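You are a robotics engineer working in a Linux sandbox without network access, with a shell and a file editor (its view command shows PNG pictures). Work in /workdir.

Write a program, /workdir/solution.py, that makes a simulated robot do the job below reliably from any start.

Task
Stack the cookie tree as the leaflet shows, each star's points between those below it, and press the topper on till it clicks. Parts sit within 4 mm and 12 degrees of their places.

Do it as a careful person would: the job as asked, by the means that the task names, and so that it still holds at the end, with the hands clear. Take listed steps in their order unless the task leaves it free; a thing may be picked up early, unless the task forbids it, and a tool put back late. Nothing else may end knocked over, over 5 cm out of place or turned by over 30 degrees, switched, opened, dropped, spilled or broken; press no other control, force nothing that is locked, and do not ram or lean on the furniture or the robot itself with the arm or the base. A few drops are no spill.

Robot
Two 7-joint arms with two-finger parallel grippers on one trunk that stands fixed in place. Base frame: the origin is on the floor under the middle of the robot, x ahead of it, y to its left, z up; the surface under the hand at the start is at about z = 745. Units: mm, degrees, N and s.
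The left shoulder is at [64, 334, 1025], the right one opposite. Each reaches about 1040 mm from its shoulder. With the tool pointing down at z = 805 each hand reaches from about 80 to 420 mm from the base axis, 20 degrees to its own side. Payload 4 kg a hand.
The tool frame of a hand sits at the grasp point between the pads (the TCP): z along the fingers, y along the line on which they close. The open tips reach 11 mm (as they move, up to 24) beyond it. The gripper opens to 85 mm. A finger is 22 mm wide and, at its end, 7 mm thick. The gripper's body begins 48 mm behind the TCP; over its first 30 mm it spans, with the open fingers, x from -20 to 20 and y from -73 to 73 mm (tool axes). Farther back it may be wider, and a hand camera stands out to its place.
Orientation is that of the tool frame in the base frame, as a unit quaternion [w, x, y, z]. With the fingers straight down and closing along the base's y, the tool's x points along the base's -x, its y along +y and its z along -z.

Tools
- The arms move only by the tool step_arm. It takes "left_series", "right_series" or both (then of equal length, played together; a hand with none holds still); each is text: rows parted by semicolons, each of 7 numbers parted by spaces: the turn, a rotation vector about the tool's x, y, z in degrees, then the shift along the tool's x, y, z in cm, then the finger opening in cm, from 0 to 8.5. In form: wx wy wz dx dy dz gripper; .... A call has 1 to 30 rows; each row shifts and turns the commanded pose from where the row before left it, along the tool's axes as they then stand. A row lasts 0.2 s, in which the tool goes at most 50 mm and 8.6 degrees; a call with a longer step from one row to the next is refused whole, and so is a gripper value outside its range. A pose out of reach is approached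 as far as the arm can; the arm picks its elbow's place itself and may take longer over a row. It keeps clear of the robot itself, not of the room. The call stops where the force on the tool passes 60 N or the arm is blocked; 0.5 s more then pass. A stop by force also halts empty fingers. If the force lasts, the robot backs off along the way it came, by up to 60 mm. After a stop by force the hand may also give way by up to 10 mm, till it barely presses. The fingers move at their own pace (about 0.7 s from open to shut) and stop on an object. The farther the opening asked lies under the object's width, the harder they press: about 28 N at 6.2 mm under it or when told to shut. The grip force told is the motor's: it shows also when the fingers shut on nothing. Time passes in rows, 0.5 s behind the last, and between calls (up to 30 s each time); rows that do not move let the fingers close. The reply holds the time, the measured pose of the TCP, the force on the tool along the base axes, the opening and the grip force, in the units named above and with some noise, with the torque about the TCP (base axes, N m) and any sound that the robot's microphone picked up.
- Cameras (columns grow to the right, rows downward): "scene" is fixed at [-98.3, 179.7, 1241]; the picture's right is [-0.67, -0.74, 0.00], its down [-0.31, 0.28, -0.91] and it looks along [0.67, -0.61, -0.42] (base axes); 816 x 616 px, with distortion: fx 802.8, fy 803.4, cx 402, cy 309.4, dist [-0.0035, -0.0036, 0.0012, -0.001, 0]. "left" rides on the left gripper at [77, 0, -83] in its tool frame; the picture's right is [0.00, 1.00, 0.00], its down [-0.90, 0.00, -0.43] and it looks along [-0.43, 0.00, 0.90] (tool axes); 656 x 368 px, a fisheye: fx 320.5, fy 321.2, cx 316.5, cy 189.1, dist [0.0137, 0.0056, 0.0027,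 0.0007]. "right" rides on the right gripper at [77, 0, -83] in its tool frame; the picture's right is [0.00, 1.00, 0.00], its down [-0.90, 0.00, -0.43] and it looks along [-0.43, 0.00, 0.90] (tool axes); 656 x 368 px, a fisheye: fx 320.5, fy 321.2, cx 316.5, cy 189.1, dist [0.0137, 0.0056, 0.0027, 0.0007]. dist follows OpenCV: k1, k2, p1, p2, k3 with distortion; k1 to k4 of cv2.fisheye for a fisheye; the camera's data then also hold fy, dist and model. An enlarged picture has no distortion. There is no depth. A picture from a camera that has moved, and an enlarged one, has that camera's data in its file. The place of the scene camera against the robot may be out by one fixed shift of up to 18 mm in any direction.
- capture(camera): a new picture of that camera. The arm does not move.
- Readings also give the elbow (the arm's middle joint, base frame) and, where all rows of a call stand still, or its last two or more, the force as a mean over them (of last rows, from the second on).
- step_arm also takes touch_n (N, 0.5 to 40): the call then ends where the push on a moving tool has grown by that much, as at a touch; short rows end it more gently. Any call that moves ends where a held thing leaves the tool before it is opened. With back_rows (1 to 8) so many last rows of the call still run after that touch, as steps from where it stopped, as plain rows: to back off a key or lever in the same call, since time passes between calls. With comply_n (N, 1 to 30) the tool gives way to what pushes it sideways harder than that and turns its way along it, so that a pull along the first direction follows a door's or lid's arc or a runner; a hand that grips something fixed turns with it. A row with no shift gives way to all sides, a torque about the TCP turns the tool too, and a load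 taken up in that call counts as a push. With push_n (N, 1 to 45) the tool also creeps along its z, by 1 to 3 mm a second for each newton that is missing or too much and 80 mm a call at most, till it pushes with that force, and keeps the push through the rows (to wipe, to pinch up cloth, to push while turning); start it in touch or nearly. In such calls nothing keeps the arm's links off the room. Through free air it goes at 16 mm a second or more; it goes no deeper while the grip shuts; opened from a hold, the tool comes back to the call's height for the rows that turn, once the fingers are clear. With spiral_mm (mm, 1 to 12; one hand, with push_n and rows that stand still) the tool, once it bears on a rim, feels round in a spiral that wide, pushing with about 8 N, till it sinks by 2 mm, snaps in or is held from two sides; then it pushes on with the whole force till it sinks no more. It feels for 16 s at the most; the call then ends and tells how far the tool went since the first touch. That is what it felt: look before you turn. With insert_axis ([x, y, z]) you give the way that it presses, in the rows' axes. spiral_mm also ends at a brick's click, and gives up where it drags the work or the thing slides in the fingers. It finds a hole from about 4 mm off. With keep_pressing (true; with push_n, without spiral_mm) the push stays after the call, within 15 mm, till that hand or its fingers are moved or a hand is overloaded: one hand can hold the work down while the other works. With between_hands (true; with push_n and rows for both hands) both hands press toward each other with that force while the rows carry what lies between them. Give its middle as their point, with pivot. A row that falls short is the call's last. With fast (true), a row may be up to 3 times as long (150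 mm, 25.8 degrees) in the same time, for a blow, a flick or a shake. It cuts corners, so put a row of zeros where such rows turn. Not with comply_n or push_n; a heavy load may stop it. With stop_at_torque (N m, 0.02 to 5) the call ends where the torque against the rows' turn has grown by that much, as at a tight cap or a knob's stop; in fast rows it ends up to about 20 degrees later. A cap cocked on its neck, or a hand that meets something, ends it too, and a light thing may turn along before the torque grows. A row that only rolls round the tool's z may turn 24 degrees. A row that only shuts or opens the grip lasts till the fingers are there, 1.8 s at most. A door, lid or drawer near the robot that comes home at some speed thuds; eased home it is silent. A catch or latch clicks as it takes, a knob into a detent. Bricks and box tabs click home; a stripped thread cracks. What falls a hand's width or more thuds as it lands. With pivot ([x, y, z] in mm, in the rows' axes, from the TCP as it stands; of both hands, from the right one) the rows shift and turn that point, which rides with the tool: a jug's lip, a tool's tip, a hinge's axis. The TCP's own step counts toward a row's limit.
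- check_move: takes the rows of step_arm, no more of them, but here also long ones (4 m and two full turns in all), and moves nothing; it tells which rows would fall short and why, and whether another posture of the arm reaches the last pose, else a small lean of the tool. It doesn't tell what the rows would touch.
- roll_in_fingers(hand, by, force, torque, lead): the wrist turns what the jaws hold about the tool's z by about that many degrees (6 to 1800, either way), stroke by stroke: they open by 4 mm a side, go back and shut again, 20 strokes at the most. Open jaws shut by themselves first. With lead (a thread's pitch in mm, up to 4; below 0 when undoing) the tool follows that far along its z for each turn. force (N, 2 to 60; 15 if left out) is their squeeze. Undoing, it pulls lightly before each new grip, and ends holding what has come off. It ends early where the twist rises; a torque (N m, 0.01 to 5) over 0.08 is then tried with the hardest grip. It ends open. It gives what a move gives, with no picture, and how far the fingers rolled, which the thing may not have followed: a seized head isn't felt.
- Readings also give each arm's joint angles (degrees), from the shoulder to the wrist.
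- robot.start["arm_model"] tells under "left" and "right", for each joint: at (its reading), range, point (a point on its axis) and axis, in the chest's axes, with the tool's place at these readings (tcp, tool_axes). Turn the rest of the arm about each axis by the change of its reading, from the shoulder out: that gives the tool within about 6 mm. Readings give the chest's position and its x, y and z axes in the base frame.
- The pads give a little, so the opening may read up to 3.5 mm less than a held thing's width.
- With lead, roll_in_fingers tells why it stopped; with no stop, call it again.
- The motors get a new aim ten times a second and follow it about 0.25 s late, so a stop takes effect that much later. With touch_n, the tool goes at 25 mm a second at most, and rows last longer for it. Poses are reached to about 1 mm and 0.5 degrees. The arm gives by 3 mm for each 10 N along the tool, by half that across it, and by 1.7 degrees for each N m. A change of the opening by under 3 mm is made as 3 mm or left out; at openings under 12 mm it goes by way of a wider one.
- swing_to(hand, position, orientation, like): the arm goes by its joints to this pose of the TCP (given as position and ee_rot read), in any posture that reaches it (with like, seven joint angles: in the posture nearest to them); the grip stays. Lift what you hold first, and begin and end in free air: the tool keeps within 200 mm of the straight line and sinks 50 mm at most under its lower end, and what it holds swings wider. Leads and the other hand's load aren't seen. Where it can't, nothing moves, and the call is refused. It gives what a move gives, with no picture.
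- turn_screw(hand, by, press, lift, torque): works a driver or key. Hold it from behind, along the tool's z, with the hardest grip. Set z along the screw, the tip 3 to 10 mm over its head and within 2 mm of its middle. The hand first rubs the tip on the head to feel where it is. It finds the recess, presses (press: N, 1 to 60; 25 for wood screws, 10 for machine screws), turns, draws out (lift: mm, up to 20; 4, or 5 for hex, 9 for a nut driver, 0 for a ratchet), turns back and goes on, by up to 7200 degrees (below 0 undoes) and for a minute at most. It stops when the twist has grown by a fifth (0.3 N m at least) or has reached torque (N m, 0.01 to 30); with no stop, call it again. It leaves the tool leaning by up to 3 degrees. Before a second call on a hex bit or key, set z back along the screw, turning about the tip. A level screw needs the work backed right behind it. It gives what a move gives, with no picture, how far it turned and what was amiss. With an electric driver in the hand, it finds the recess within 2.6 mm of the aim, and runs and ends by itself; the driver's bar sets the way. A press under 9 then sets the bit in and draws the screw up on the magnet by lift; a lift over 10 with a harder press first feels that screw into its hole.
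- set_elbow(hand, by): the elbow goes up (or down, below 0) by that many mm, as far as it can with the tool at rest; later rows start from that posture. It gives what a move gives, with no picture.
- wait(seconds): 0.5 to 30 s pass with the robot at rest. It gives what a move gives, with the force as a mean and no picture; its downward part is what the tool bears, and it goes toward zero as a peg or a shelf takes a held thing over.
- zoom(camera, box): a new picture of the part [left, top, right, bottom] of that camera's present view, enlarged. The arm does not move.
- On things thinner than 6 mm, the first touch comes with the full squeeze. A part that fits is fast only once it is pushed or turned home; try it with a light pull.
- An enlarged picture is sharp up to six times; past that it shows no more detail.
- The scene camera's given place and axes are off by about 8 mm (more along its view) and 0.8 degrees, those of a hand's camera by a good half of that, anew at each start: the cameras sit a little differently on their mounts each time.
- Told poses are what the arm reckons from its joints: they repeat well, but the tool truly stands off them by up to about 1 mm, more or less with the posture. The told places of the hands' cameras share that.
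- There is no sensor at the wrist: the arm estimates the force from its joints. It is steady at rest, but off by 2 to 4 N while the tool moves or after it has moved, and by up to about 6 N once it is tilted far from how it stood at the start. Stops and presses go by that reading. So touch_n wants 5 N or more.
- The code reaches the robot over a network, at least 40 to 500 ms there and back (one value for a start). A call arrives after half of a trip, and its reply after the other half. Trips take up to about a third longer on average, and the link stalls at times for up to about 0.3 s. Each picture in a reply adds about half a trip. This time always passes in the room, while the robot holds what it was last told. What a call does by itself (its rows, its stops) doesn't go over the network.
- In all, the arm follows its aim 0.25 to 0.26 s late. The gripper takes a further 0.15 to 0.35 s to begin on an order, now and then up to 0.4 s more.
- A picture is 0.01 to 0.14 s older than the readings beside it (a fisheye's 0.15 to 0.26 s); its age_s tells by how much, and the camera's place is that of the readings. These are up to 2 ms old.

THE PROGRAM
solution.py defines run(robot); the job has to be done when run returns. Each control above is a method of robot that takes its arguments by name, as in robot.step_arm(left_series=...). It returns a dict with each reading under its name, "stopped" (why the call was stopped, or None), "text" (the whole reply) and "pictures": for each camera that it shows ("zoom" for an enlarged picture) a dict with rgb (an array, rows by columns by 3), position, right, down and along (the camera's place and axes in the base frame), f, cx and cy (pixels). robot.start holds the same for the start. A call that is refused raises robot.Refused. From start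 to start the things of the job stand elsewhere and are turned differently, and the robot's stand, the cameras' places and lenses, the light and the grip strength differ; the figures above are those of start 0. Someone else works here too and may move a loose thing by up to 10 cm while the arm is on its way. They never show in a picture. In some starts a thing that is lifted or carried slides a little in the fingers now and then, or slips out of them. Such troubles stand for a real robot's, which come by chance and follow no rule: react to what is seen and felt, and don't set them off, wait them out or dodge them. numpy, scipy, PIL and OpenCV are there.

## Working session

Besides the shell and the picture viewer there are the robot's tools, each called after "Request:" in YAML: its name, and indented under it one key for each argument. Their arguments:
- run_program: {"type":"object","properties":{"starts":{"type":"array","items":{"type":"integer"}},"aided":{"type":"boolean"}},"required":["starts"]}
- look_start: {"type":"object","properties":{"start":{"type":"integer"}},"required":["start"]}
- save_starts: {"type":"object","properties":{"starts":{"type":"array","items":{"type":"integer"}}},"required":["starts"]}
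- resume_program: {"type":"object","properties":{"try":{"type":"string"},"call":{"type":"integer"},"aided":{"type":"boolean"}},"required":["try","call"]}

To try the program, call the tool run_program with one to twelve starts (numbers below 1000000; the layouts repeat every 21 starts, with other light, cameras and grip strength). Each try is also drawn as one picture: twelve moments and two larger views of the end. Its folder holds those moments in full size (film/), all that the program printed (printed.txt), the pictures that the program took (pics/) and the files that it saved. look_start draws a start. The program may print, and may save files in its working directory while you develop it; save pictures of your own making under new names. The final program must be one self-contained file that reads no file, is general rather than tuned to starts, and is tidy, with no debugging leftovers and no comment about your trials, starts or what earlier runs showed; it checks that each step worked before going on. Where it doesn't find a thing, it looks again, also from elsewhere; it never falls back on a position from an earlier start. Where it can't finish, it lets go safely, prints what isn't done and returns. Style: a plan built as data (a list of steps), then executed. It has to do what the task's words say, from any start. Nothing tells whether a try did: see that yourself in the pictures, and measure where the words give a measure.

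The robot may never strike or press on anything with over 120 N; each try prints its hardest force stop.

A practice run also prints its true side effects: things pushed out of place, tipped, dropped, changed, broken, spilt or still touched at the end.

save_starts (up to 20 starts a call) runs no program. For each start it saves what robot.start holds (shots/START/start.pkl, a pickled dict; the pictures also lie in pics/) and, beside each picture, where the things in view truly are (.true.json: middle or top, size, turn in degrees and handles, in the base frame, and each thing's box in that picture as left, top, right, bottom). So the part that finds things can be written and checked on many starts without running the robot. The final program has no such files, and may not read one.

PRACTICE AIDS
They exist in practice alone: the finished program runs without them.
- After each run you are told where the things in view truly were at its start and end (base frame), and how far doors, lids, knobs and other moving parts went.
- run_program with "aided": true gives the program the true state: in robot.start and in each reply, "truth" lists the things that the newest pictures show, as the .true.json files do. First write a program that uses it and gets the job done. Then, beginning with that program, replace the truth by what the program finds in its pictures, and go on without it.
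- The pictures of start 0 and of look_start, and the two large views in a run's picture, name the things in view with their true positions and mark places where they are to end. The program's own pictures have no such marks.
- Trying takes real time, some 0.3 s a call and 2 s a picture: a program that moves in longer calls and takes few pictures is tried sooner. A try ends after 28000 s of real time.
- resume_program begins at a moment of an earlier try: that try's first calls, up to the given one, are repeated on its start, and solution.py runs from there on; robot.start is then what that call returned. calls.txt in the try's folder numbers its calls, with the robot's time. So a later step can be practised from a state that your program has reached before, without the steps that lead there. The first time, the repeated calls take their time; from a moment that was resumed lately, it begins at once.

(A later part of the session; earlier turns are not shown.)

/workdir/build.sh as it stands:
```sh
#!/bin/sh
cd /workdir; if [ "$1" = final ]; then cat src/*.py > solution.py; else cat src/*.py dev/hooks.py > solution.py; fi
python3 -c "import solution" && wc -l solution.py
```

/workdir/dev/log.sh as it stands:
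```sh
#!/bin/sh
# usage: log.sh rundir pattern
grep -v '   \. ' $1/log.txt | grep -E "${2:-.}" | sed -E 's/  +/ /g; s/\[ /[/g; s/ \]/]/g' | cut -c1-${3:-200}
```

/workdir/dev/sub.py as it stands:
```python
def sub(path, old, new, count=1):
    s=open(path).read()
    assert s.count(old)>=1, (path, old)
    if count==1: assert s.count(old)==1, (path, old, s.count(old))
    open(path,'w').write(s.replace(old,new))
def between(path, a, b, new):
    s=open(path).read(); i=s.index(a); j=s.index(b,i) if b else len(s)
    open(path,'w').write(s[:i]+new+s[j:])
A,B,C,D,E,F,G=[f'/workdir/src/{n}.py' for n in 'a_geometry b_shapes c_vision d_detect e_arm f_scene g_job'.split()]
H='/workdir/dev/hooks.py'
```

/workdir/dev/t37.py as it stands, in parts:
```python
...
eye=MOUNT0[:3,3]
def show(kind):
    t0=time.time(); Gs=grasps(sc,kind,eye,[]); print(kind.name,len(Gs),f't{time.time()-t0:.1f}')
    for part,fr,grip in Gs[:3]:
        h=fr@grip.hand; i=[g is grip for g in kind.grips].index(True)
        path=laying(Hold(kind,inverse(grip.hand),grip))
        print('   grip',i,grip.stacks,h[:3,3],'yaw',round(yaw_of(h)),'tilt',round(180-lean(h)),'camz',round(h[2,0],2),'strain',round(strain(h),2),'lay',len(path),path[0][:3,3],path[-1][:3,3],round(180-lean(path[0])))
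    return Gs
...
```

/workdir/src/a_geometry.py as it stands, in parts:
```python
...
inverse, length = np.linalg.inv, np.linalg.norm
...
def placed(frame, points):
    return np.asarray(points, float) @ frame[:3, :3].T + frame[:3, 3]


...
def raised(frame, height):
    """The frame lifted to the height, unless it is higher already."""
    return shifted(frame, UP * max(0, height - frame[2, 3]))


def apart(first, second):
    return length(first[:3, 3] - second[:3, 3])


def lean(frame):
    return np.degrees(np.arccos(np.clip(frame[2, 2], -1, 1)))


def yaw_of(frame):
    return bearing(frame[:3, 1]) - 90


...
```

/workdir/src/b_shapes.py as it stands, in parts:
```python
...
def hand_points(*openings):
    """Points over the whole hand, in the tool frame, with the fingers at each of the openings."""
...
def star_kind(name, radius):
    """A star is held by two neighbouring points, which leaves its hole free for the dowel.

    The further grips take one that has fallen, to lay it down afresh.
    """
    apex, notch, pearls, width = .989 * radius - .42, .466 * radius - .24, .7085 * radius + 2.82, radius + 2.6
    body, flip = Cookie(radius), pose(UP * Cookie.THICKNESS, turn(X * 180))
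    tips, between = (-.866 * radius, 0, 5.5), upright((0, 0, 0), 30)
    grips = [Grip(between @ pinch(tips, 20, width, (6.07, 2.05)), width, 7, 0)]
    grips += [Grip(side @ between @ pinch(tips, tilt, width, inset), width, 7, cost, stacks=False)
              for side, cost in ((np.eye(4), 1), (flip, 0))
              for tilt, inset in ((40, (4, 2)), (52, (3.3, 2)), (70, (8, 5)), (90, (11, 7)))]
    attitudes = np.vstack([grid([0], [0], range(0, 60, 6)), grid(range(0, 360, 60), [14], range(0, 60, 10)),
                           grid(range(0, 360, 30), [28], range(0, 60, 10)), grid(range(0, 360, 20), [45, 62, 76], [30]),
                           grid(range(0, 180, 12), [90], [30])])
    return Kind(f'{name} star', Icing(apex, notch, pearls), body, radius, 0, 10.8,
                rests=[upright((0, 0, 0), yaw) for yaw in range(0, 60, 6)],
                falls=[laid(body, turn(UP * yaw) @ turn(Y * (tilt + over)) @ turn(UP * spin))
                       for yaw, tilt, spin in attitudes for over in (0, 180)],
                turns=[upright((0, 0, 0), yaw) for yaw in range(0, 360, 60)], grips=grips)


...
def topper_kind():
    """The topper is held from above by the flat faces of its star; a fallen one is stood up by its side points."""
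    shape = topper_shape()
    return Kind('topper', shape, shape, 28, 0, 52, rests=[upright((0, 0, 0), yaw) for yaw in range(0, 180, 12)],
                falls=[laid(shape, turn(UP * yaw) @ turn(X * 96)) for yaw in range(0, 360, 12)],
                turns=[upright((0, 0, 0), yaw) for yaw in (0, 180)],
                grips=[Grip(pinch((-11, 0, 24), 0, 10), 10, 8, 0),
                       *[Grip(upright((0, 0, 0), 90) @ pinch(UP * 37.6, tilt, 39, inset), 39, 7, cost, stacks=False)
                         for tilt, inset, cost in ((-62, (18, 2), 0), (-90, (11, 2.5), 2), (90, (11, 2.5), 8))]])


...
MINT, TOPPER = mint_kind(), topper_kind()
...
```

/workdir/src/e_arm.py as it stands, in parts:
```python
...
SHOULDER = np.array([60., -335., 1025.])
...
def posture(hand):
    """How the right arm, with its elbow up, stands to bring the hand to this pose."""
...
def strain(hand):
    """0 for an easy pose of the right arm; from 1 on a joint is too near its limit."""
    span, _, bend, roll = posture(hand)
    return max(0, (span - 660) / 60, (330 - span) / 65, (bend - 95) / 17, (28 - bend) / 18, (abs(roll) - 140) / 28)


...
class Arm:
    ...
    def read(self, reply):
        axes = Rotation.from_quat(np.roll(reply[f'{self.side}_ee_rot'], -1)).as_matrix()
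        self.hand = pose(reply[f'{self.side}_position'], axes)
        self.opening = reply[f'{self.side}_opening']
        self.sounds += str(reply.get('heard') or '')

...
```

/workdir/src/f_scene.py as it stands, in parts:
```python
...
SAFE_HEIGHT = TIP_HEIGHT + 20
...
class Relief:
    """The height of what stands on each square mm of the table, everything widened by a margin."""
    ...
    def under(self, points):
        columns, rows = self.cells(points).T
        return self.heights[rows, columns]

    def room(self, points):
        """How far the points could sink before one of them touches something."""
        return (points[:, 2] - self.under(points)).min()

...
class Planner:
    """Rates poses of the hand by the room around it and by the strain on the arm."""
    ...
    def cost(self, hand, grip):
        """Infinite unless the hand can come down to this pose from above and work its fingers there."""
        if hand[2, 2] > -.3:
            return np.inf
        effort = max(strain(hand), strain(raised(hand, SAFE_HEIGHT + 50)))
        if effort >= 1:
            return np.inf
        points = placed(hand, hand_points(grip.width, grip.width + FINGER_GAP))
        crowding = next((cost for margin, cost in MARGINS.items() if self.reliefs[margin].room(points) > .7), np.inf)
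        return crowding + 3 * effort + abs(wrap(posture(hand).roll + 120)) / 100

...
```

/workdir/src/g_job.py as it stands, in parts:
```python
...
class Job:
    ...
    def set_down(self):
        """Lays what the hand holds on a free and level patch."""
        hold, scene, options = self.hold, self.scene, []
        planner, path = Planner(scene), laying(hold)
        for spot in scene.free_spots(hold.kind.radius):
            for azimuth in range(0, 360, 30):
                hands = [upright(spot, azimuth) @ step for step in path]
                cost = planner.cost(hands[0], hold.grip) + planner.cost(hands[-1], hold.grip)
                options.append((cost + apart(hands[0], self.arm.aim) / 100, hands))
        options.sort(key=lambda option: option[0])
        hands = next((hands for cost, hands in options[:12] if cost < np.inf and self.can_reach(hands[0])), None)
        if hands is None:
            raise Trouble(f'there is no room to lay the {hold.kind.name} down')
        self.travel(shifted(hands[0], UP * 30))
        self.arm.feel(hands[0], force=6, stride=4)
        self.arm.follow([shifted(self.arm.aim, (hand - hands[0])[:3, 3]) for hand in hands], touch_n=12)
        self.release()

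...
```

```bash
cd /workdir; cat > /tmp/ed.py <<'E'
exec(open('/workdir/dev/sub.py').read())
sub(B,"(52, (3.3, 2))","(47, (3.5, 2))")
sub(B,"((-62, (18, 2), 0), (-90, (11, 2.5), 2), (90, (11, 2.5), 8))]])","((-62, (18, 2), 0), (-90, (11, 2.5), 2), (90, (11, 2.5), 8),\n                                                   (-132, (4, 2), 10), (132, (18, 2), 10))]])")
sub(F,"if effort >= 1:","if effort > 1.25:")
sub(F,"crowding + 3 * effort + abs(","crowding + 3 * effort + 20 * (effort > 1) + abs(")
sub(G,"options.append((cost + apart(hands[0], self.arm.aim) / 100, hands))","options.append((cost + abs(length(spot - SHOULDER) - 550) / 30, hands))")
E
python3 /tmp/ed.py; ./build.sh; python3 dev/t37.py 2>&1 | tail -21 | cut -c1-170
```

```text
1711 solution.py
small star 2 t0.1
   grip 6 False [ 777.91 -171.11  774.11] yaw -18 tilt 47 camz -0.73 strain 0 lay 9 [15.95  0.   51.09] [37.57  0.   27.25] 70
   grip 5 False [ 779.89 -171.75  774.87] yaw -18 tilt 40 camz -0.64 strain 0.07 lay 9 [ 9.34  0.   53.79] [35.61  0.   30.2 ] 70
tiny star 2 t0.1
   grip 1 False [ 729.07 -891.97  771.32] yaw -46 tilt 40 camz -0.64 strain 0.79 lay 15 [-30.85  -0.    25.82] [-30.85  -0.    25.82] 40
   grip 2 False [ 727.57 -890.45  770.51] yaw -46 tilt 47 camz -0.73 strain 1.09 lay 15 [-29.46   0.    31.51] [-31.27  -0.    26.64] 40
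mint 39 t0.3
   grip 6 True [436.59  -8.96 769.26] yaw -203 tilt 40 camz 0.65 strain 0.14 lay 15 [-7.18 -0.   28.07] [-9.46 -0.   26.97] 40
   grip 8 True [439.17  -9.98 772.94] yaw -203 tilt 28 camz 0.48 strain 0 lay 15 [-5.32 -0.   30.02] [-10.84  -0.    27.3 ] 40
   grip 6 True [471.74 -23.74 769.51] yaw -23 tilt 40 camz 0.64 strain 0.16 lay 15 [-7.18 -0.   28.07] [-9.46 -0.   26.97] 40
topper 0 t0.1
tiny star 5 t0.1
   grip 8 False [ 590.45 -634.02  815.83] yaw 1 tilt 0 camz 0.0 strain 0.37 lay 1 [33.69  0.   25.24] [33.69  0.   25.24] 70
   grip 2 False [ 569.23 -634.24  810.04] yaw -179 tilt 43 camz 0.68 strain 0.18 lay 15 [-29.46   0.    31.51] [-31.27  -0.    26.64] 40
   grip 3 False [ 580.18 -634.12  815.72] yaw -179 tilt 20 camz 0.34 strain 0 lay 12 [-23.28  -0.    42.42] [-31.8   -0.    26.97] 40
giant star 4 40 297 t0.5 [(np.float64(1.1141255278219058), array([ 440., -880.,  745.]), 0), (np.float64(1.1669436088377998), array([ 410., -880.,  745.]), 0)] [-18.14   
small star 4 78 565 t0.8 [(np.float64(0.8354895025690212), array([ 590., -880.,  745.]), 0), (np.float64(0.8385557732385445), array([ 560., -880.,  745.]), 0)] [-14.15   
tiny star 6 88 283 t0.7 [(np.float64(0.7444706454060797), array([ 620.  , -130.  ,  754.96]), 120), (np.float64(1.23942564513918), array([ 590.  , -130.  ,  754.96]), 120
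topper 1 84 415 t0.6 [(np.float64(0.01957068840156694), array([ 650., -880.,  745.]), 90), (np.float64(0.15007844041014323), array([ 620., -880.,  745.]), 90)] [14.62  0.
mint 12 125 346 t1.0 [(np.float64(0.21695594337816715), array([ 680.  , -790.  ,  754.75]), 90), (np.float64(0.31298041593610776), array([ 680.  , -670.  ,  754.75]), 90)
giant star 0 40 368 t0.4 [(np.float64(0.5249981075357067), array([ 440., -880.,  745.]), 0), (np.float64(0.5985760171844652), array([ 410., -880.,  745.]), 0)] [-54.75  -
```

```bash
cd /workdir; python3 - <<'E'
src=open('/workdir/dev/t37.py').read(); exec(src[:src.index('def show')])
for kind in (TOPPER,):
    part=[p for p in sc.loose if p.kind is kind][0]; pl=Planner(sc,part); it=Relief(part.solids,1)
    for s in kind.turns:
        for i,g in enumerate(kind.grips):
            h=part.frame@s@g.hand
            if h[2,2]<-.3:
                pts=placed(h,hand_points(g.width,g.width+15)); k=(pts[:,2]-pl.reliefs[2].under(pts)).argmin(); print(i,h[:3,3],round(yaw_of(h)),round(180-lean(h)),round(h[2,0],2),np.array(posture(h)),round(strain(h),2),round(strain(raised(h,SAFE_HEIGHT+50)),2),'room',round(pl.reliefs[2].room(pts),1),hand_points(g.width,g.width+15)[k],round(it.room(placed(h,hand_points(g.width+15))),1))
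E
```

```text
1 [ 601.34 -788.27  774.05] -177 36 -0.58 [862.86 -32.95 121.47  43.68] 3.38 3.81 room -5.5 [ 9.5  23.3  20.78] 5.0
2 [ 586.57 -789.92  781.28] -177 10 -0.14 [751.65 -40.35 104.58  44.32] 1.53 2.27 room 1.1 [ 7.33 23.3  22.28] 12.0
4 [ 566.68 -790.37  774.6 ] -177 35 0.56 [595.96 -55.79  45.08  91.31] 0 0 room -5.1 [-7.33 23.3  22.28] 5.4
3 [ 586.57 -789.92  781.28] 3 10 0.14 [ 751.65  -40.35  104.58 -135.68] 1.53 2.27 room 1.1 [ -7.33 -23.3   22.28] 12.0
5 [ 566.68 -790.37  774.6 ] 3 35 -0.56 [595.96 -55.79  45.08 -88.69] 0 0 room -5.1 [  7.33 -23.3   22.28] 5.4
```

```bash
cd /workdir; cat > /tmp/ed.py <<'E'
exec(open('/workdir/dev/sub.py').read())
sub(B,"(-62, (18, 2), 0)","(-62, (4, 2), 0)")
sub(B,"(-132, (4, 2), 10), (132, (18, 2), 10)","(-132, (18, 2), 10), (132, (4, 2), 10)")
E
python3 /tmp/ed.py; ./build.sh; python3 dev/t37.py 2>&1 | grep -A2 '^topper [0-9]* t'| cut -c1-170
```

```text
1711 solution.py
topper 2 t0.0
   grip 5 False [ 578.3  -790.52  782.4 ] yaw 3 tilt 35 camz -0.56 strain 0 lay 15 [24.37 -0.   28.87] [-17.92  -0.    38.96] 40
   grip 4 False [ 578.3  -790.52  782.4 ] yaw -177 tilt 35 camz 0.56 strain 0 lay 15 [-21.46  -0.    39.35] [23.34 -0.   46.71] 70
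```

Request:
resume_program:
  try: "020_start0"
  call: 229
  aided: true

```text
start 0: the program ran to its end; ended at 1620 s after 464 calls; force stops 0; side effects: none; picture: runs/021_start0/film.png
truly, at the start (base frame, mm): marble cookie stand middle [621.0, -436.0, 832.0], turned 2.0 degrees; giant star cookie middle [572.0, -190.0, 766.0], turned -90.0 degrees; ring mint middle [514.0, -390.0, 751.0], turned 92.0 degrees; large star cookie middle [572.0, -680.0, 766.0], turned -77.0 degrees; ring mint middle [448.0, -482.0, 751.0], turned 142.0 degrees; broad star cookie middle [694.0, -245.0, 766.0], turned -64.0 degrees; ring mint middle [472.0, -24.0, 751.0], turned 108.0 degrees; medium star cookie middle [694.0, -625.0, 766.0], turned -51.0 degrees; ring mint middle [554.0, -862.0, 751.0], turned -73.0 degrees; small star cookie middle [687.0, -130.0, 766.0], turned -38.0 degrees; ring mint middle [379.0, -664.0, 751.0], turned 99.0 degrees; tiny star cookie middle [687.0, -740.0, 766.0], turned -25.0 degrees; ring mint middle [798.0, -780.0, 751.0], turned -16.0 degrees; gold sugar topper middle [532.0, -790.0, 781.0], turned -90.0 degrees; pale cooling board middle [627.0, -195.0, 753.0], turned -90.0 degrees
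truly, at the end (base frame, mm): marble cookie stand middle [621.0, -436.0, 832.0], turned 2.0 degrees; giant star cookie middle [431.0, -251.0, 750.0], turned 72.0 degrees; ring mint middle [514.0, -390.0, 751.0], turned 92.0 degrees; large star cookie middle [453.0, -704.0, 756.0], turned -91.0 degrees; ring mint middle [448.0, -482.0, 751.0], turned 142.0 degrees; broad star cookie middle [712.0, -252.0, 766.0], turned -43.0 degrees; ring mint middle [454.0, -16.0, 757.0], turned 67.0 degrees; medium star cookie middle [673.0, -621.0, 765.0], turned -48.0 degrees; ring mint middle [549.0, -862.0, 751.0], turned -100.0 degrees; small star cookie middle [814.0, -183.0, 750.0], turned 12.0 degrees; ring mint middle [379.0, -664.0, 751.0], turned 99.0 degrees; tiny star cookie middle [749.0, -912.0, 750.0], turned 164.0 degrees; ring mint middle [798.0, -780.0, 751.0], turned -16.0 degrees; gold sugar topper middle [573.0, -787.0, 764.0], turned -87.0 degrees; dark cooling board middle [627.0, -675.0, 753.0], turned -90.0 degrees
put on part 1, the giant star: the giant star is not in the fingers
put on part 1, the giant star: the dowel is not where it was
put on part 1, the giant star: stopped in row 11 (right hand): the held thing left the tool; the commanded pose is now the measured one
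put on part 1, the giant star: the giant star is not in the fingers
put on part 1, the giant star: the giant star is not in the fingers
put on part 1, the giant star: the giant star is not in the fingers
put on part 1, the giant star: the giant star is not in the fingers
put on part 1, the giant star: the giant star is not in the fingers
Not done: put on part 1, the giant star; put on part 2, the mint; put on part 3, the large star; put on part 4, the mint; put on part 5, the broad star; put on part 6, the mint; put on part 7, the medium star; put on part 8, the mint; put on part 9, the small star; put on part 10, the mint; put on part 11, the tiny star; put on part 12, the mint; put on part 13, the topper
```

Request:
run_program:
  starts: [77]
  aided: true

```text
start 77: the program ran to its end; ended at 1325 s after 806 calls; force stops 0; side effects: none; picture: runs/022_start77/film.png
truly, at the start (base frame, mm): marble cookie stand middle [649.0, -472.0, 832.0], turned -174.0 degrees; giant star cookie middle [569.0, -217.0, 766.0], turned -92.0 degrees; ring mint middle [373.0, -371.0, 751.0], turned -92.0 degrees; large star cookie middle [457.0, -758.0, 766.0], turned -82.0 degrees; ring mint middle [733.0, -74.0, 757.0], turned 179.0 degrees; broad star cookie middle [689.0, -276.0, 766.0], turned -66.0 degrees; ring mint middle [569.0, -112.0, 761.0], turned -38.0 degrees; medium star cookie middle [583.0, -714.0, 766.0], turned -56.0 degrees; ring mint middle [486.0, -873.0, 761.0], turned 18.0 degrees; small star cookie middle [686.0, -161.0, 766.0], turned -40.0 degrees; ring mint middle [679.0, -629.0, 751.0], turned -178.0 degrees; tiny star cookie middle [567.0, -828.0, 766.0], turned -30.0 degrees; ring mint middle [404.0, -507.0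, 751.0], turned 111.0 degrees; gold sugar topper middle [408.0, -865.0, 781.0], turned -95.0 degrees; pale cooling board middle [624.0, -224.0, 753.0], turned -92.0 degrees
truly, at the end (base frame, mm): marble cookie stand middle [649.0, -472.0, 832.0], turned -174.0 degrees; giant star cookie middle [649.0, -471.0, 772.0], turned -148.0 degrees; ring mint middle [649.0, -472.0, 852.0], turned -141.0 degrees; large star cookie middle [649.0, -472.0, 795.0], turned -59.0 degrees; ring mint middle [649.0, -472.0, 898.0], turned 104.0 degrees; broad star cookie middle [649.0, -471.0, 818.0], turned -30.0 degrees; ring mint middle [650.0, -472.0, 807.0], turned -77.0 degrees; medium star cookie middle [650.0, -472.0, 841.0], turned -60.0 degrees; ring mint middle [649.0, -472.0, 875.0], turned 64.0 degrees; small star cookie middle [649.0, -472.0, 864.0], turned -30.0 degrees; ring mint middle [650.0, -473.0, 784.0], turned -165.0 degrees; tiny star cookie middle [650.0, -472.0, 887.0], turned 0.0 degrees; ring mint middle [649.0, -472.0, 829.0], turned 68.0 degrees; gold sugar topper middle [649.0, -472.0, 932.0], turned -148.0 degrees; dark cooling board middle [512.0, -758.0, 753.0], turned -95.0 degrees; pale cooling board middle [624.0, -224.0, 753.0], turned -92.0 degrees
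put on part 12, the mint: the mint cannot go on the dowel as it is held
put on part 13, the topper: the dowel is not where it was
put on part 13, the topper: the dowel is not where it was
put on part 13, the topper: the dowel is not where it was
put on part 13, the topper: the dowel is not where it was
put on part 13, the topper: the dowel is not where it was
put on part 13, the topper: the dowel is not where it was
put on part 13, the topper: the arm fell short
The cookie tree is done.
```

```bash
cd /workdir; ls -l --time-style=full-iso runs/021_start0/log.txt runs/022_start77/log.txt; dev/log.sh runs/021_start0 'TROUBLE|=====|dowel|SEATED|CHANGE|gauge|SET|grasps|calib' 170 | head -40; grep -n -B7 -m1 'TROUBLE' runs/021_start0/log.txt | cut -c1-200
```

```text
-rw-r--r-- 1 agent agent 63920 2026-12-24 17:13:53.577204132 +0000 runs/021_start0/log.txt
-rw-r--r-- 1 agent agent 96903 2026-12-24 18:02:25.273640467 +0000 runs/022_start77/log.txt
[0.0 c0] ===== park the left arm (real 9)
[375.3 c1] ===== calibrate the camera (real 11)
[434.6 c29] calibration (array([2. , 3.9, -4.3]), array([-0. , -0.1, -0.2]))
[434.6 c29] ===== find the parts (real 141)
[548.7 c92] ===== put on part 1, the giant star (real 472)
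[548.7 c92] grasps giant star 9 ('[609.2 -265.1 761.5] y41.3 l0.0', 'hand', '[591.7 -317. 783.2] y71.3 l160.0', 'cost', 0)
[581.5 c103] gauge 45 0.88 [0.1 -0.2 -0.5] [0.3 -0.1 0.1] vs plan [0.8 -0.4 1.8]
[583.2 c104] TROUBLE the giant star is not in the fingers pic 45 last fit (0.88, '[608.9 -267.4 760.9] y41.5 l0.4')
[715.2 c149] grasps giant star 9 ('[609.3 -264.5 761.6] y-78.5 l0.0', 'hand', '[573. -223.5 783.3] y-48.5 l160.0', 'cost', 0)
[742.7 c159] gauge 68 0.93 [0.3 0.5 -0.5] [0.1 0.1 -0.1] vs plan [0.9 -0.1 0.4]
[758.6 c167] TROUBLE the dowel is not where it was pic 71 last fit (0.93, '[619.7 -437.5 924.7] y-0.2 l0.0')
[759.8 c168] SET DOWN
[762.9 c170] TROUBLE stopped in row 11 (right hand): the held thing left the tool; the commanded pose is now the measured one pic 71 last fit (0.93, '[619.7 -437.5 924.7]
[886.8 c215] grasps giant star 8 ('[431.4 -250.8 751.6] y72.0 l0.0', 'hand', '[442.9 -304.3 773.3] y-258.0 l160.0', 'cost', 0)
[914.5 c225] gauge 94 0.87 [-0. -0.1 -1.] [0.2 0.1 0.2] vs plan [0. -0.2 1.]
[916.3 c226] TROUBLE the giant star is not in the fingers pic 94 last fit (0.87, '[431.4 -253.5 751.2] y72.7 l0.4')
[1044.6 c270] grasps giant star 8 ('[432.1 -250. 751.3] y-107.2 l0.0', 'hand', '[420. -196.6 772.9] y-77.2 l160.0', 'cost', 0)
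[1076.9 c281] gauge 117 0.89 [0.3 -0.2 -0.8] [0.3 -0.1 0.3] vs plan [-0.2 -0.2 0.9]
[1078.7 c282] TROUBLE the giant star is not in the fingers pic 117 last fit (0.89, '[431.3 -246.8 751.2] y-107.1 l0.4')
[1218.2 c328] grasps giant star 11 ('[429.7 -250.5 751.5] y-227.0 l0.0', 'hand', '[482. -266.5 773.2] y-197.0 l160.0', 'cost', 0)
[1248.2 c338] gauge 140 0.89 [0.2 -0. -0.3] [0.1 0. -0.1] vs plan [-0.3 4. 3.3]
[1250.0 c339] TROUBLE the giant star is not in the fingers pic 140 last fit (0.89, '[433.9 -252.1 751.2] y-226.9 l0.4')
[1390.8 c385] grasps giant star 8 ('[431.6 -250.6 751.1] y73.1 l0.0', 'hand', '[444. -303.9 772.7] y-256.9 l160.0', 'cost', 0)
[1419.1 c395] gauge 163 0.86 [0.4 -0.3 -0.7] [-0. 0.1 0.1] vs plan [0. 0.5 1.1]
[1420.8 c396] TROUBLE the giant star is not in the fingers pic 163 last fit (0.86, '[431.1 -253.9 751.2] y72.7 l0.4')
[1566.2 c442] grasps giant star 8 ('[431.2 -250. 751.4] y-107.6 l0.0', 'hand', '[419.5 -196.6 773.] y-77.6 l160.0', 'cost', 0)
[1601.1 c453] gauge 186 0.88 [0.3 -0.2 -1.] [0. -0.1 0.2] vs plan [0.2 -0.1 0.9]
[1602.8 c454] TROUBLE the giant star is not in the fingers pic 186 last fit (0.88, '[430.5 -247.2 751.3] y-107.6 l0.4')
[1602.8 c454] ===== clear the hands (real 2899)
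122-[ 574.6 c98]    . step_arm 3  [592.3, -319.6, 863.6] F [1.5, 0.5, -0.4] op 80.3 0.0 q [-20, 40, -16, 90, -13, 48, -92]  
123-[ 578.4 c99]    . step_arm 9 {'touch_n': 6} [592.2, -318.7, 789.2] F [1.6, -0.5, -0.2] op 80.3 0.1 q [-20, 47, -16, 93, -13, 38, -89]  
124-[ 578.4 c100] follow_up [43, 44] 0.84 [ 608.6 -267.3  760.8] y41.4 l0.0 moved [-1.1 -0.3 -0.6] | giant sta [610.0, -264.0, 760.0] y-79.0 t0
125-[ 580.2 c101]    . step_arm 4 {'touch_n': 6} [591.0, -318.9, 783.0] F [1.0, 0.4, 0.2] op 80.3 0.0 q [-20, 48, -16, 94, -13, 37, -89]  
126-[ 581.5 c102]    . step_arm 1  [591.1, -319.2, 784.2] F [0.9, 0.1, 2.2] op 58.3 1.1 q [-20, 48, -16, 94, -13, 37, -89]  
127-[ 581.5 c103] gauge 45 0.88 [ 0.1 -0.2 -0.5] [ 0.3 -0.1  0.1] vs plan [ 0.8 -0.4  1.8]
128-[ 583.2 c104]    . step_arm 4  [591.7, -319.1, 802.9] F [1.3, -0.1, -0.6] op 58.3 0.1 q [-20, 46, -16, 93, -13, 40, -89]  
129:[ 583.2 c104] TROUBLE the giant star is not in the fingers pic 45 last fit (0.88, '[ 608.9 -267.4  760.9] y41.5 l0.4')
```

```bash
cd /workdir; dev/log.sh runs/022_start77 'TROUBLE|=====|dowel|SEATED|CHANGE|SET|None None' 150 | sed -E 's/\| .*//' | tail -62
```

```text
[201.6 c115] SEATED giant star 51 0.73 [0.3 0.4 0.1] dyaw 0.3 
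[201.6 c115] ===== put on part 2, the mint (real 374)
[228.2 c132] dowel 0.94 z918.9 [649.2 -471.7 918.9] hand [642.5 -475.9 1006.] y31.6 l142.0 
[247.5 c148] SEATED mint 64 0.67 [1.7 0.2 -0.1] dyaw 0.2 
[247.5 c148] ===== put on part 3, the large star (real 454)
[273.7 c165] dowel 0.91 z919.4 [649. -472. 919.2] hand [607.4 -497.4 1002.5] y31.5 l160.3 
[292.8 c179] SEATED large star 76 0.73 [-0.1 0.2 -0.1] dyaw -0.2 
[292.8 c179] ===== put on part 4, the mint (real 590)
[320.9 c196] dowel 0.94 z919.0 [648.9 -471.4 919.] hand [645.6 -478.5 1006.] y61.6 l142.3 
[335.0 c207] hold 87 [0.71] local [0.7 -0.1 0.3] CHANGE [-0.8 -0.1 0.2] [0.2 2.3 -0.1] tip [1.3 1.1 -112.] y61.2 l2.5 
[338.0 c210] SEATED mint 88 0.70 [1. 1.2 0.] dyaw -1.5 
[338.0 c210] ===== put on part 5, the broad star (real 728)
[363.2 c227] dowel 0.93 z918.8 [648.8 -471.4 918.9] hand [628.6 -508.5 1004.2] y61.9 l160.3 
[379.8 c241] SEATED broad star 100 0.81 [-0.3 1.2 0.2] dyaw -1.2 
[379.8 c241] ===== put on part 6, the mint (real 872)
[405.6 c258] dowel 0.94 z919.5 [648.8 -471.5 919.2] hand [642.4 -475.6 1006.2] y30.2 l142.3 
[421.3 c272] SEATED mint 112 0.71 [1.3 0.8 -0.1] dyaw -0.7 
[421.3 c272] ===== put on part 7, the medium star (real 987)
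[448.1 c289] dowel 0.92 z917.9 [649.4 -471.3 918.5] hand [617. -490.1 1005.4] y30.2 l160.1 
[464.7 c303] SEATED medium star 124 0.72 [0.9 -0.5 0.2] dyaw -0.3 
[464.7 c303] ===== put on part 8, the mint (real 1126)
[485.4 c315] hold 128 [0.72] local [0.8 0.1 -0.5] CHANGE [-0.3 0.1 0.9] [-0.1 2.1 0.1] tip [-277.8 102.4 -147.6] y-257.5 l1.7 
[493.1 c320] dowel 0.95 z919.4 [649. -471.2 919.2] hand [644.9 -479.6 1005.6] y59.6 l140.4 
[493.1 c321] hold 131 [0.94] local [-0.1 0.1 0.5] CHANGE [-0.2 0.1 -0.5] [-0.2 -3. 0.1] tip [-30. 17.1 65.6] y59.6 l3.0 
[506.7 c332] SEATED mint 135 0.67 [0.7 1.4 -0.1] dyaw -1.0 
[506.7 c332] ===== put on part 9, the small star (real 1255)
[532.8 c349] dowel 0.92 z919.3 [648.7 -471.8 919.1] hand [633.5 -498.2 1006.3] y60.2 l160.0 
[546.1 c361] SEATED small star 146 0.80 [0.3 0.2 -0.] dyaw -0.1 
[546.1 c361] ===== put on part 10, the mint (real 1349)
[573.8 c378] dowel 0.90 z920.5 [648.5 -471.4 919.7] hand [646.1 -473.5 1005.8] y29.9 l158.0 
[586.6 c390] SEATED mint 157 0.82 [-0.2 -0.8 -0.2] dyaw -0.1 
[586.6 c390] ===== put on part 11, the tiny star (real 1434)
[612.6 c407] dowel 0.89 z919.1 [648.7 -472.1 919.1] hand [627. -484. 1006.6] y29.7 l160.4 
[625.3 c419] SEATED tiny star 168 0.80 [0.9 0.7 -0.1] dyaw 0.2 
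[625.3 c419] ===== put on part 12, the mint (real 1540)
[646.5 c431] TROUBLE the mint cannot go on the dowel as it is held pic 172 last fit (0.92, '[732.3 -73.9 776.5] y87.9 l89.8')
[650.9 c432] SET DOWN
[681.5 c445] inspect [648.7 -472.1 891.9] None None
[745.8 c478] dowel 0.93 z919.3 [648.8 -471.3 919.1] hand [645.1 -478.8 1005.2] y59.1 l142.1 
[757.0 c490] SEATED mint 193 0.81 [-0.2 -0. 0.2] dyaw -0.5 
[757.0 c490] ===== put on part 13, the topper (real 1796)
[785.6 c507] TROUBLE the dowel is not where it was pic 199 last fit (0.47, '[642.3 -480.8 931.3] y0.1 l0.0')
[786.8 c508] SET DOWN
[818.7 c521] inspect [648.8 -471.3 903.9] None None
[871.1 c553] TROUBLE the dowel is not where it was pic 215 last fit (0.47, '[641.9 -480.7 933.] y-0.2 l0.0')
[872.2 c554] SET DOWN
[901.1 c567] inspect [648.8 -471.3 903.9] None None
[953.8 c600] TROUBLE the dowel is not where it was pic 231 last fit (0.46, '[642.3 -480.5 932.4] y-0.0 l0.0')
[955.2 c601] SET DOWN
[984.0 c614] inspect [648.8 -471.3 903.9] None None
[1040.8 c647] TROUBLE the dowel is not where it was pic 247 last fit (0.47, '[642.1 -480.5 933.2] y-0.2 l0.0')
[1041.9 c648] SET DOWN
[1073.4 c661] inspect [648.8 -471.3 903.9] None None
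[1124.2 c693] TROUBLE the dowel is not where it was pic 263 last fit (0.46, '[642.5 -480.3 932.9] y-0.5 l0.0')
[1125.4 c694] SET DOWN
[1154.0 c707] inspect [648.8 -471.3 903.9] None None
[1207.1 c740] TROUBLE the dowel is not where it was pic 279 last fit (0.52, '[641.7 -480.9 934.] y0.3 l0.0')
[1208.2 c741] SET DOWN
[1236.9 c754] inspect [648.8 -471.3 903.9] None None
[1295.3 c787] dowel 0.80 z918.5 [648.5 -471.9 918.7] hand [648.6 -472.1 1027.3] y32.3 l179.3 
[1308.1 c797] TROUBLE the arm fell short pic 298 last fit (0.93, '[648.9 -471.5 906.3] y31.4 l0.1')
[1316.8 c803] ===== clear the hands (real 2752)
```

```bash
cd /workdir; ls; wc -l src/*.py; ls runs | tail -8; cat build.sh; cat dev/hooks.py
```

```text
build.sh
dev
pics
runs
shots
show.py
solution.py
src
src_v16
src_v17
start0
  113 src/a_geometry.py
  328 src/b_shapes.py
  285 src/c_vision.py
  154 src/d_detect.py
  160 src/e_arm.py
  160 src/f_scene.py
  410 src/g_job.py
 1610 total
018_start56
018_start59
019_start42
019_start59
020_start0
020_start6
021_start0
022_start77
#!/bin/sh
cd /workdir; if [ "$1" = final ]; then cat src/*.py > solution.py; else cat src/*.py dev/hooks.py > solution.py; fi
python3 -c "import solution" && wc -l solution.py


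# ======== dev hooks
import sys, os, time, pickle, traceback
np.set_printoptions(precision=1, suppress=True, linewidth=220)
_S = dict(t=0, n=0, pic=0, truth=None, call=0)
def _log(*a): print(f"[{_S['t']:6.1f} c{_S['call']}]", *a, file=_S['f'], flush=True)
def _fr(f): return None if f is None else f"{f[:3,3]} y{yaw_of(f):.1f} l{lean(f):.1f}"
def _draw(view, shape, frame, tag):
    im = view.colour[..., ::-1].astype(np.uint8).copy()
    if frame is not None:
        for p in visible_outline(shape, frame, view)[1]: cv2.circle(im, tuple(np.round(p * 16).astype(int)), 16, (255, 255, 0), -1, cv2.LINE_AA, 4)
    cv2.putText(im, tag, (4, im.shape[0] - 8), 0, .8, (255, 255, 255), 2)
    cv2.imwrite(f'o{view.index:03d}.jpg', im)
class _Robot:
    def __init__(s, r): s.r = r; s.start = r.start; s.Refused = r.Refused
    def __getattr__(s, name):
        def call(**k):
            r = getattr(s.r, name)(**k); _S['call'] += 1
            _S['t'] = r.get('time_s', _S['t']); _S['truth'] = r.get('truth') or _S['truth']
            if name == 'check_move':
                if 'short' in r['text']: _log('  check_move', r['text'][:300])
            elif 'right_position' in r:
                o = {a: b for a, b in k.items() if 'series' not in a}
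                _log('   .', name, sum(v.count(';') + 1 for a, v in k.items() if 'series' in a), o or '', r['right_position'], 'F', r['right_wrist_force'], 'op', r['right_opening'], r['right_grip_force'], 'q', [round(q) for q in r['right_joint angles']], r.get('heard') or '', 'STOP ' + r['stopped'] if r['stopped'] else '')
            return r
        return call
def _wrap(owner, name, after=None, before=None):
    f = globals()[name] if owner is None else getattr(owner, name)
    def g(*a, **k):
        if before: before(*a, **k)
        r = f(*a, **k)
        if after: after(r, *a, **k)
        return r
    if owner is None: globals()[name] = g
    else: setattr(owner, name, g)
def _true(frame, name=''):
    T = [t for t in _S['truth'] or [] if name in t['name'] and 'board' not in t['name']]
    if not T or frame is None: return ''
    t = min(T, key=lambda t: length(frame[:3, 3] - t['centre'])); return f"| {t['name'][:9]} {t['centre']} y{t['yaw']} t{t['tilt']}"
def _side(r, j, seat):
    rb = j.arm.robot; P = rb.start['pictures']['scene']; px = Lens(P, Camera.told(P)).project(j.scene.tip - UP * 10)
    p = rb.zoom(camera='scene', box=[int(px[0] - 85), int(px[1] - 64), int(px[0] + 85), int(px[1] + 64)]); _S['pic'] += 1
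    _S['side'].append((_S['pic'], KINDS.index(j.hold.kind), j.arm.hand @ j.hold.frame, j.hold.stretch, j.scene.tip, j.arm.hand, j.scene.stacked_height))
class _Abort(Exception): pass
def _count(s, m):
    _S['n'] += 1
    if _S['n'] > _S.get('max', 12): raise _Abort()
def _view(v, cam, pic):
    _S['pic'] += 1; v.index = _S['pic']; _S['views'].append((v.index, v.hand, cam.correction, cam.arm.opening, _S['truth']))
def _refine(fit, shape, guess, views, *a, **k):
    for v in views:
        if fit.support >= getattr(v, 'bestsup', (0, None))[0] - .1 or v.bestsup[1] != [w.index for w in views]:
            v.bestsup = fit.support, [w.index for w in views]; _S['pend'][v.index] = (v, shape, fit)
    _S['last'] = fit; _S.setdefault('fits', []).append(fit)
    if len(_S['fits']) == 1: _S['guess0'] = guess
def _flush():
    for i, (v, shape, fit) in _S['pend'].items(): _draw(v, shape, fit.frame @ deformation(fit.stretch), f'{i} {fit.support:.2f}')
    _S['pend'] = {}
_wrap(Camera, 'view', _view); _wrap(None, 'refine', _refine); _wrap(Arm, 'follow', before=lambda *a, **k: _flush())
_wrap(None, 'candidates', lambda r, sh, g, views, *a, **k: _log('  locate', type(sh).__name__, [v.index for v in views], [round(float(f.support), 2) for f in r], _fr(best(r).frame)))
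_wrap(None, 'calibrate', lambda r, *a: _log('calibration', None if r is None else (r[:3, 3], turn_vector(r[:3, :3]))))
_wrap(None, 'find_stand', lambda r, *a: _log('stand', f'{r.support:.2f}', _fr(r.frame)))
_wrap(None, 'find_leaflet', lambda r, *a: _log('leaflet', f'{r.support:.2f}', _fr(r.frame)))
_wrap(None, 'find_boards', lambda r, *a: _log('boards', [(round(float(b.support), 2), _fr(b.frame)) for b in r]))
_wrap(None, 'grasps', lambda r, sc, kind, *a: _log('grasps', kind.name, len(r), r and (_fr(r[0][1]), 'hand', _fr(r[0][1] @ r[0][2].hand), 'cost', r[0][2].cost)))
_wrap(Job, 'inspect', lambda r, j, p, kinds: _log('inspect', p, r and (r.kind.name, _fr(r.frame)), r and _true(r.frame)))
_wrap(Job, 'follow_up', lambda r, j, kind, fr, views, reach: _log('follow_up', [v.index for v in views], f"{_S['last'].support:.2f}", _fr(r), 'moved', (r - fr)[:3, 3], _true(r)))
def _hold(w, j):
    d = j.hold.frame @ inverse(_S['held'])
    f0 = _S['fits'][0]; _log('hold', _S['pic'], [round(float(f.support), 2) for f in _S['fits']], 'local', (f0.frame - _S['guess0'])[:3, 3] @ turn(UP * yaw_of(j.arm.hand)), *(['CHANGE', (j.hold.frame - _S['held'])[:3, 3], turn_vector(d[:3, :3])] if j.hold.frame is not _S['held'] else []), 'tip', w[:3, 3] - j.scene.tip, f'y{yaw_of(w):.1f} l{lean(w):.1f}', _true(w))
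_wrap(Job, 'check_hold', _hold, lambda j: _S.update(held=j.hold.frame, fits=[]))
_wrap(Job, 'gauge', lambda r, j, f: _log('gauge', _S['pic'], f"{_S['last'].support:.2f}", np.array(_S['last'].stretch), (_S['last'].frame - f)[:3, 3], 'vs plan', (j.hold.frame - inverse(j.hold.grip.hand))[:3, 3]))
_wrap(Arm, 'home_in', lambda r, a, g: _log('  home_in', placed(a.hand, [-25, 0, 40]) - placed(g, [-25, 0, 40])))
_wrap(Job, 'set_down', before=lambda j: _log('SET DOWN'))
_wrap(Job, 'find_dowel', lambda r, j, h: _log('dowel', f"{_S['last'].support:.2f} z{_S['last'].frame[2,3]:.1f}", j.scene.tip, 'hand', _fr(h), _true(pose(j.scene.tip), 'marble')))
_wrap(Job, 'confirm_seated', lambda r, j, kind, yaw: _log('SEATED', kind.name, _S['pic'], f"{_S['last'].support:.2f}", (_S['last'].frame - j.scene.tree[-1].frame)[:3, 3], f"dyaw {wrap(yaw_of(_S['last'].frame) - yaw):.1f}", _true(_S['last'].frame)))
_wrap(None, 'carry_out', before=lambda j, s, t: _log('=====', s.what, f"(real {time.time() - _S['t0']:.0f})"))
_wrap(Trouble, '__init__', before=lambda s, m: _log('TROUBLE', m, 'pic', _S['pic'], 'last fit', _S.get('last') and (round(float(_S['last'].support), 2), _fr(_S['last'].frame))))
_wrap(Trouble, '__init__', after=lambda r, s, m: _count(s, m))
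KINDS = STARS + [MINT, TOPPER]
def _save(j, step, t):
    sc = j.scene; P = lambda L: [(KINDS.index(p.kind), p.frame) for p in L]
    pickle.dump(dict(what=step.what, tip=sc.tip, leaflet=sc.leaflet, boards=sc.boards, risers=sc.risers, loose=P(sc.loose), tree=P(sc.tree), corr=j.camera.correction, tm=j.camera.told_mount, count=j.camera.count, aim=j.arm.aim, grip=j.arm.grip, surveys=j.surveys), open(f"state{_S['call']:03d}.pkl", 'wb'))
def _load(robot, f):
    d = pickle.load(open(f, 'rb')); j = Job.__new__(Job)
    j.left = j.arm = Arm(robot, 'right'); j.camera = Camera.__new__(Camera); j.scene = sc = Scene(); j.hold = j.overview = None; j.clicked = False; j.tried = []; j.surveys = d['surveys']
    c = j.camera; c.arm, c.correction, c.told_mount, c.count = j.arm, d['corr'], d['tm'], d['count']; c.picture = robot.capture(camera='right')['pictures']['right']; _S['pic'] += 1
    j.arm.aim, j.arm.grip = d['aim'], d['grip']; P = lambda L: [Part(KINDS[k], f) for k, f in L]
    sc.tip, sc.leaflet, sc.boards, sc.risers, sc.loose, sc.tree = d['tip'], d['leaflet'], d['boards'], d['risers'], P(d['loose']), P(d['tree'])
    return j, [s.what for s in PLAN].index(d['what'])
_wrap(None, 'carry_out', before=_save)
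_run = run
def run(robot):
    _S.update(f=open('log.txt', 'w'), t0=time.time(), views=[], pend={}, side=[])
    if robot.start.get('time_s', 1) > 0 or 'left_position' not in robot.start:
        st = dict(robot.wait(seconds=.5)); st['pictures'] = {c: robot.capture(camera=c)['pictures'][c] for c in ('right', 'left', 'scene')}; robot.start = st
    try: _run(_Robot(robot))
    except _Abort: _log('ABORT')
    except Exception: _log(traceback.format_exc()); raise
    finally: _flush(); pickle.dump(_S['views'], open('views.pkl', 'wb')); pickle.dump(_S['side'], open('side.pkl', 'wb'))
```

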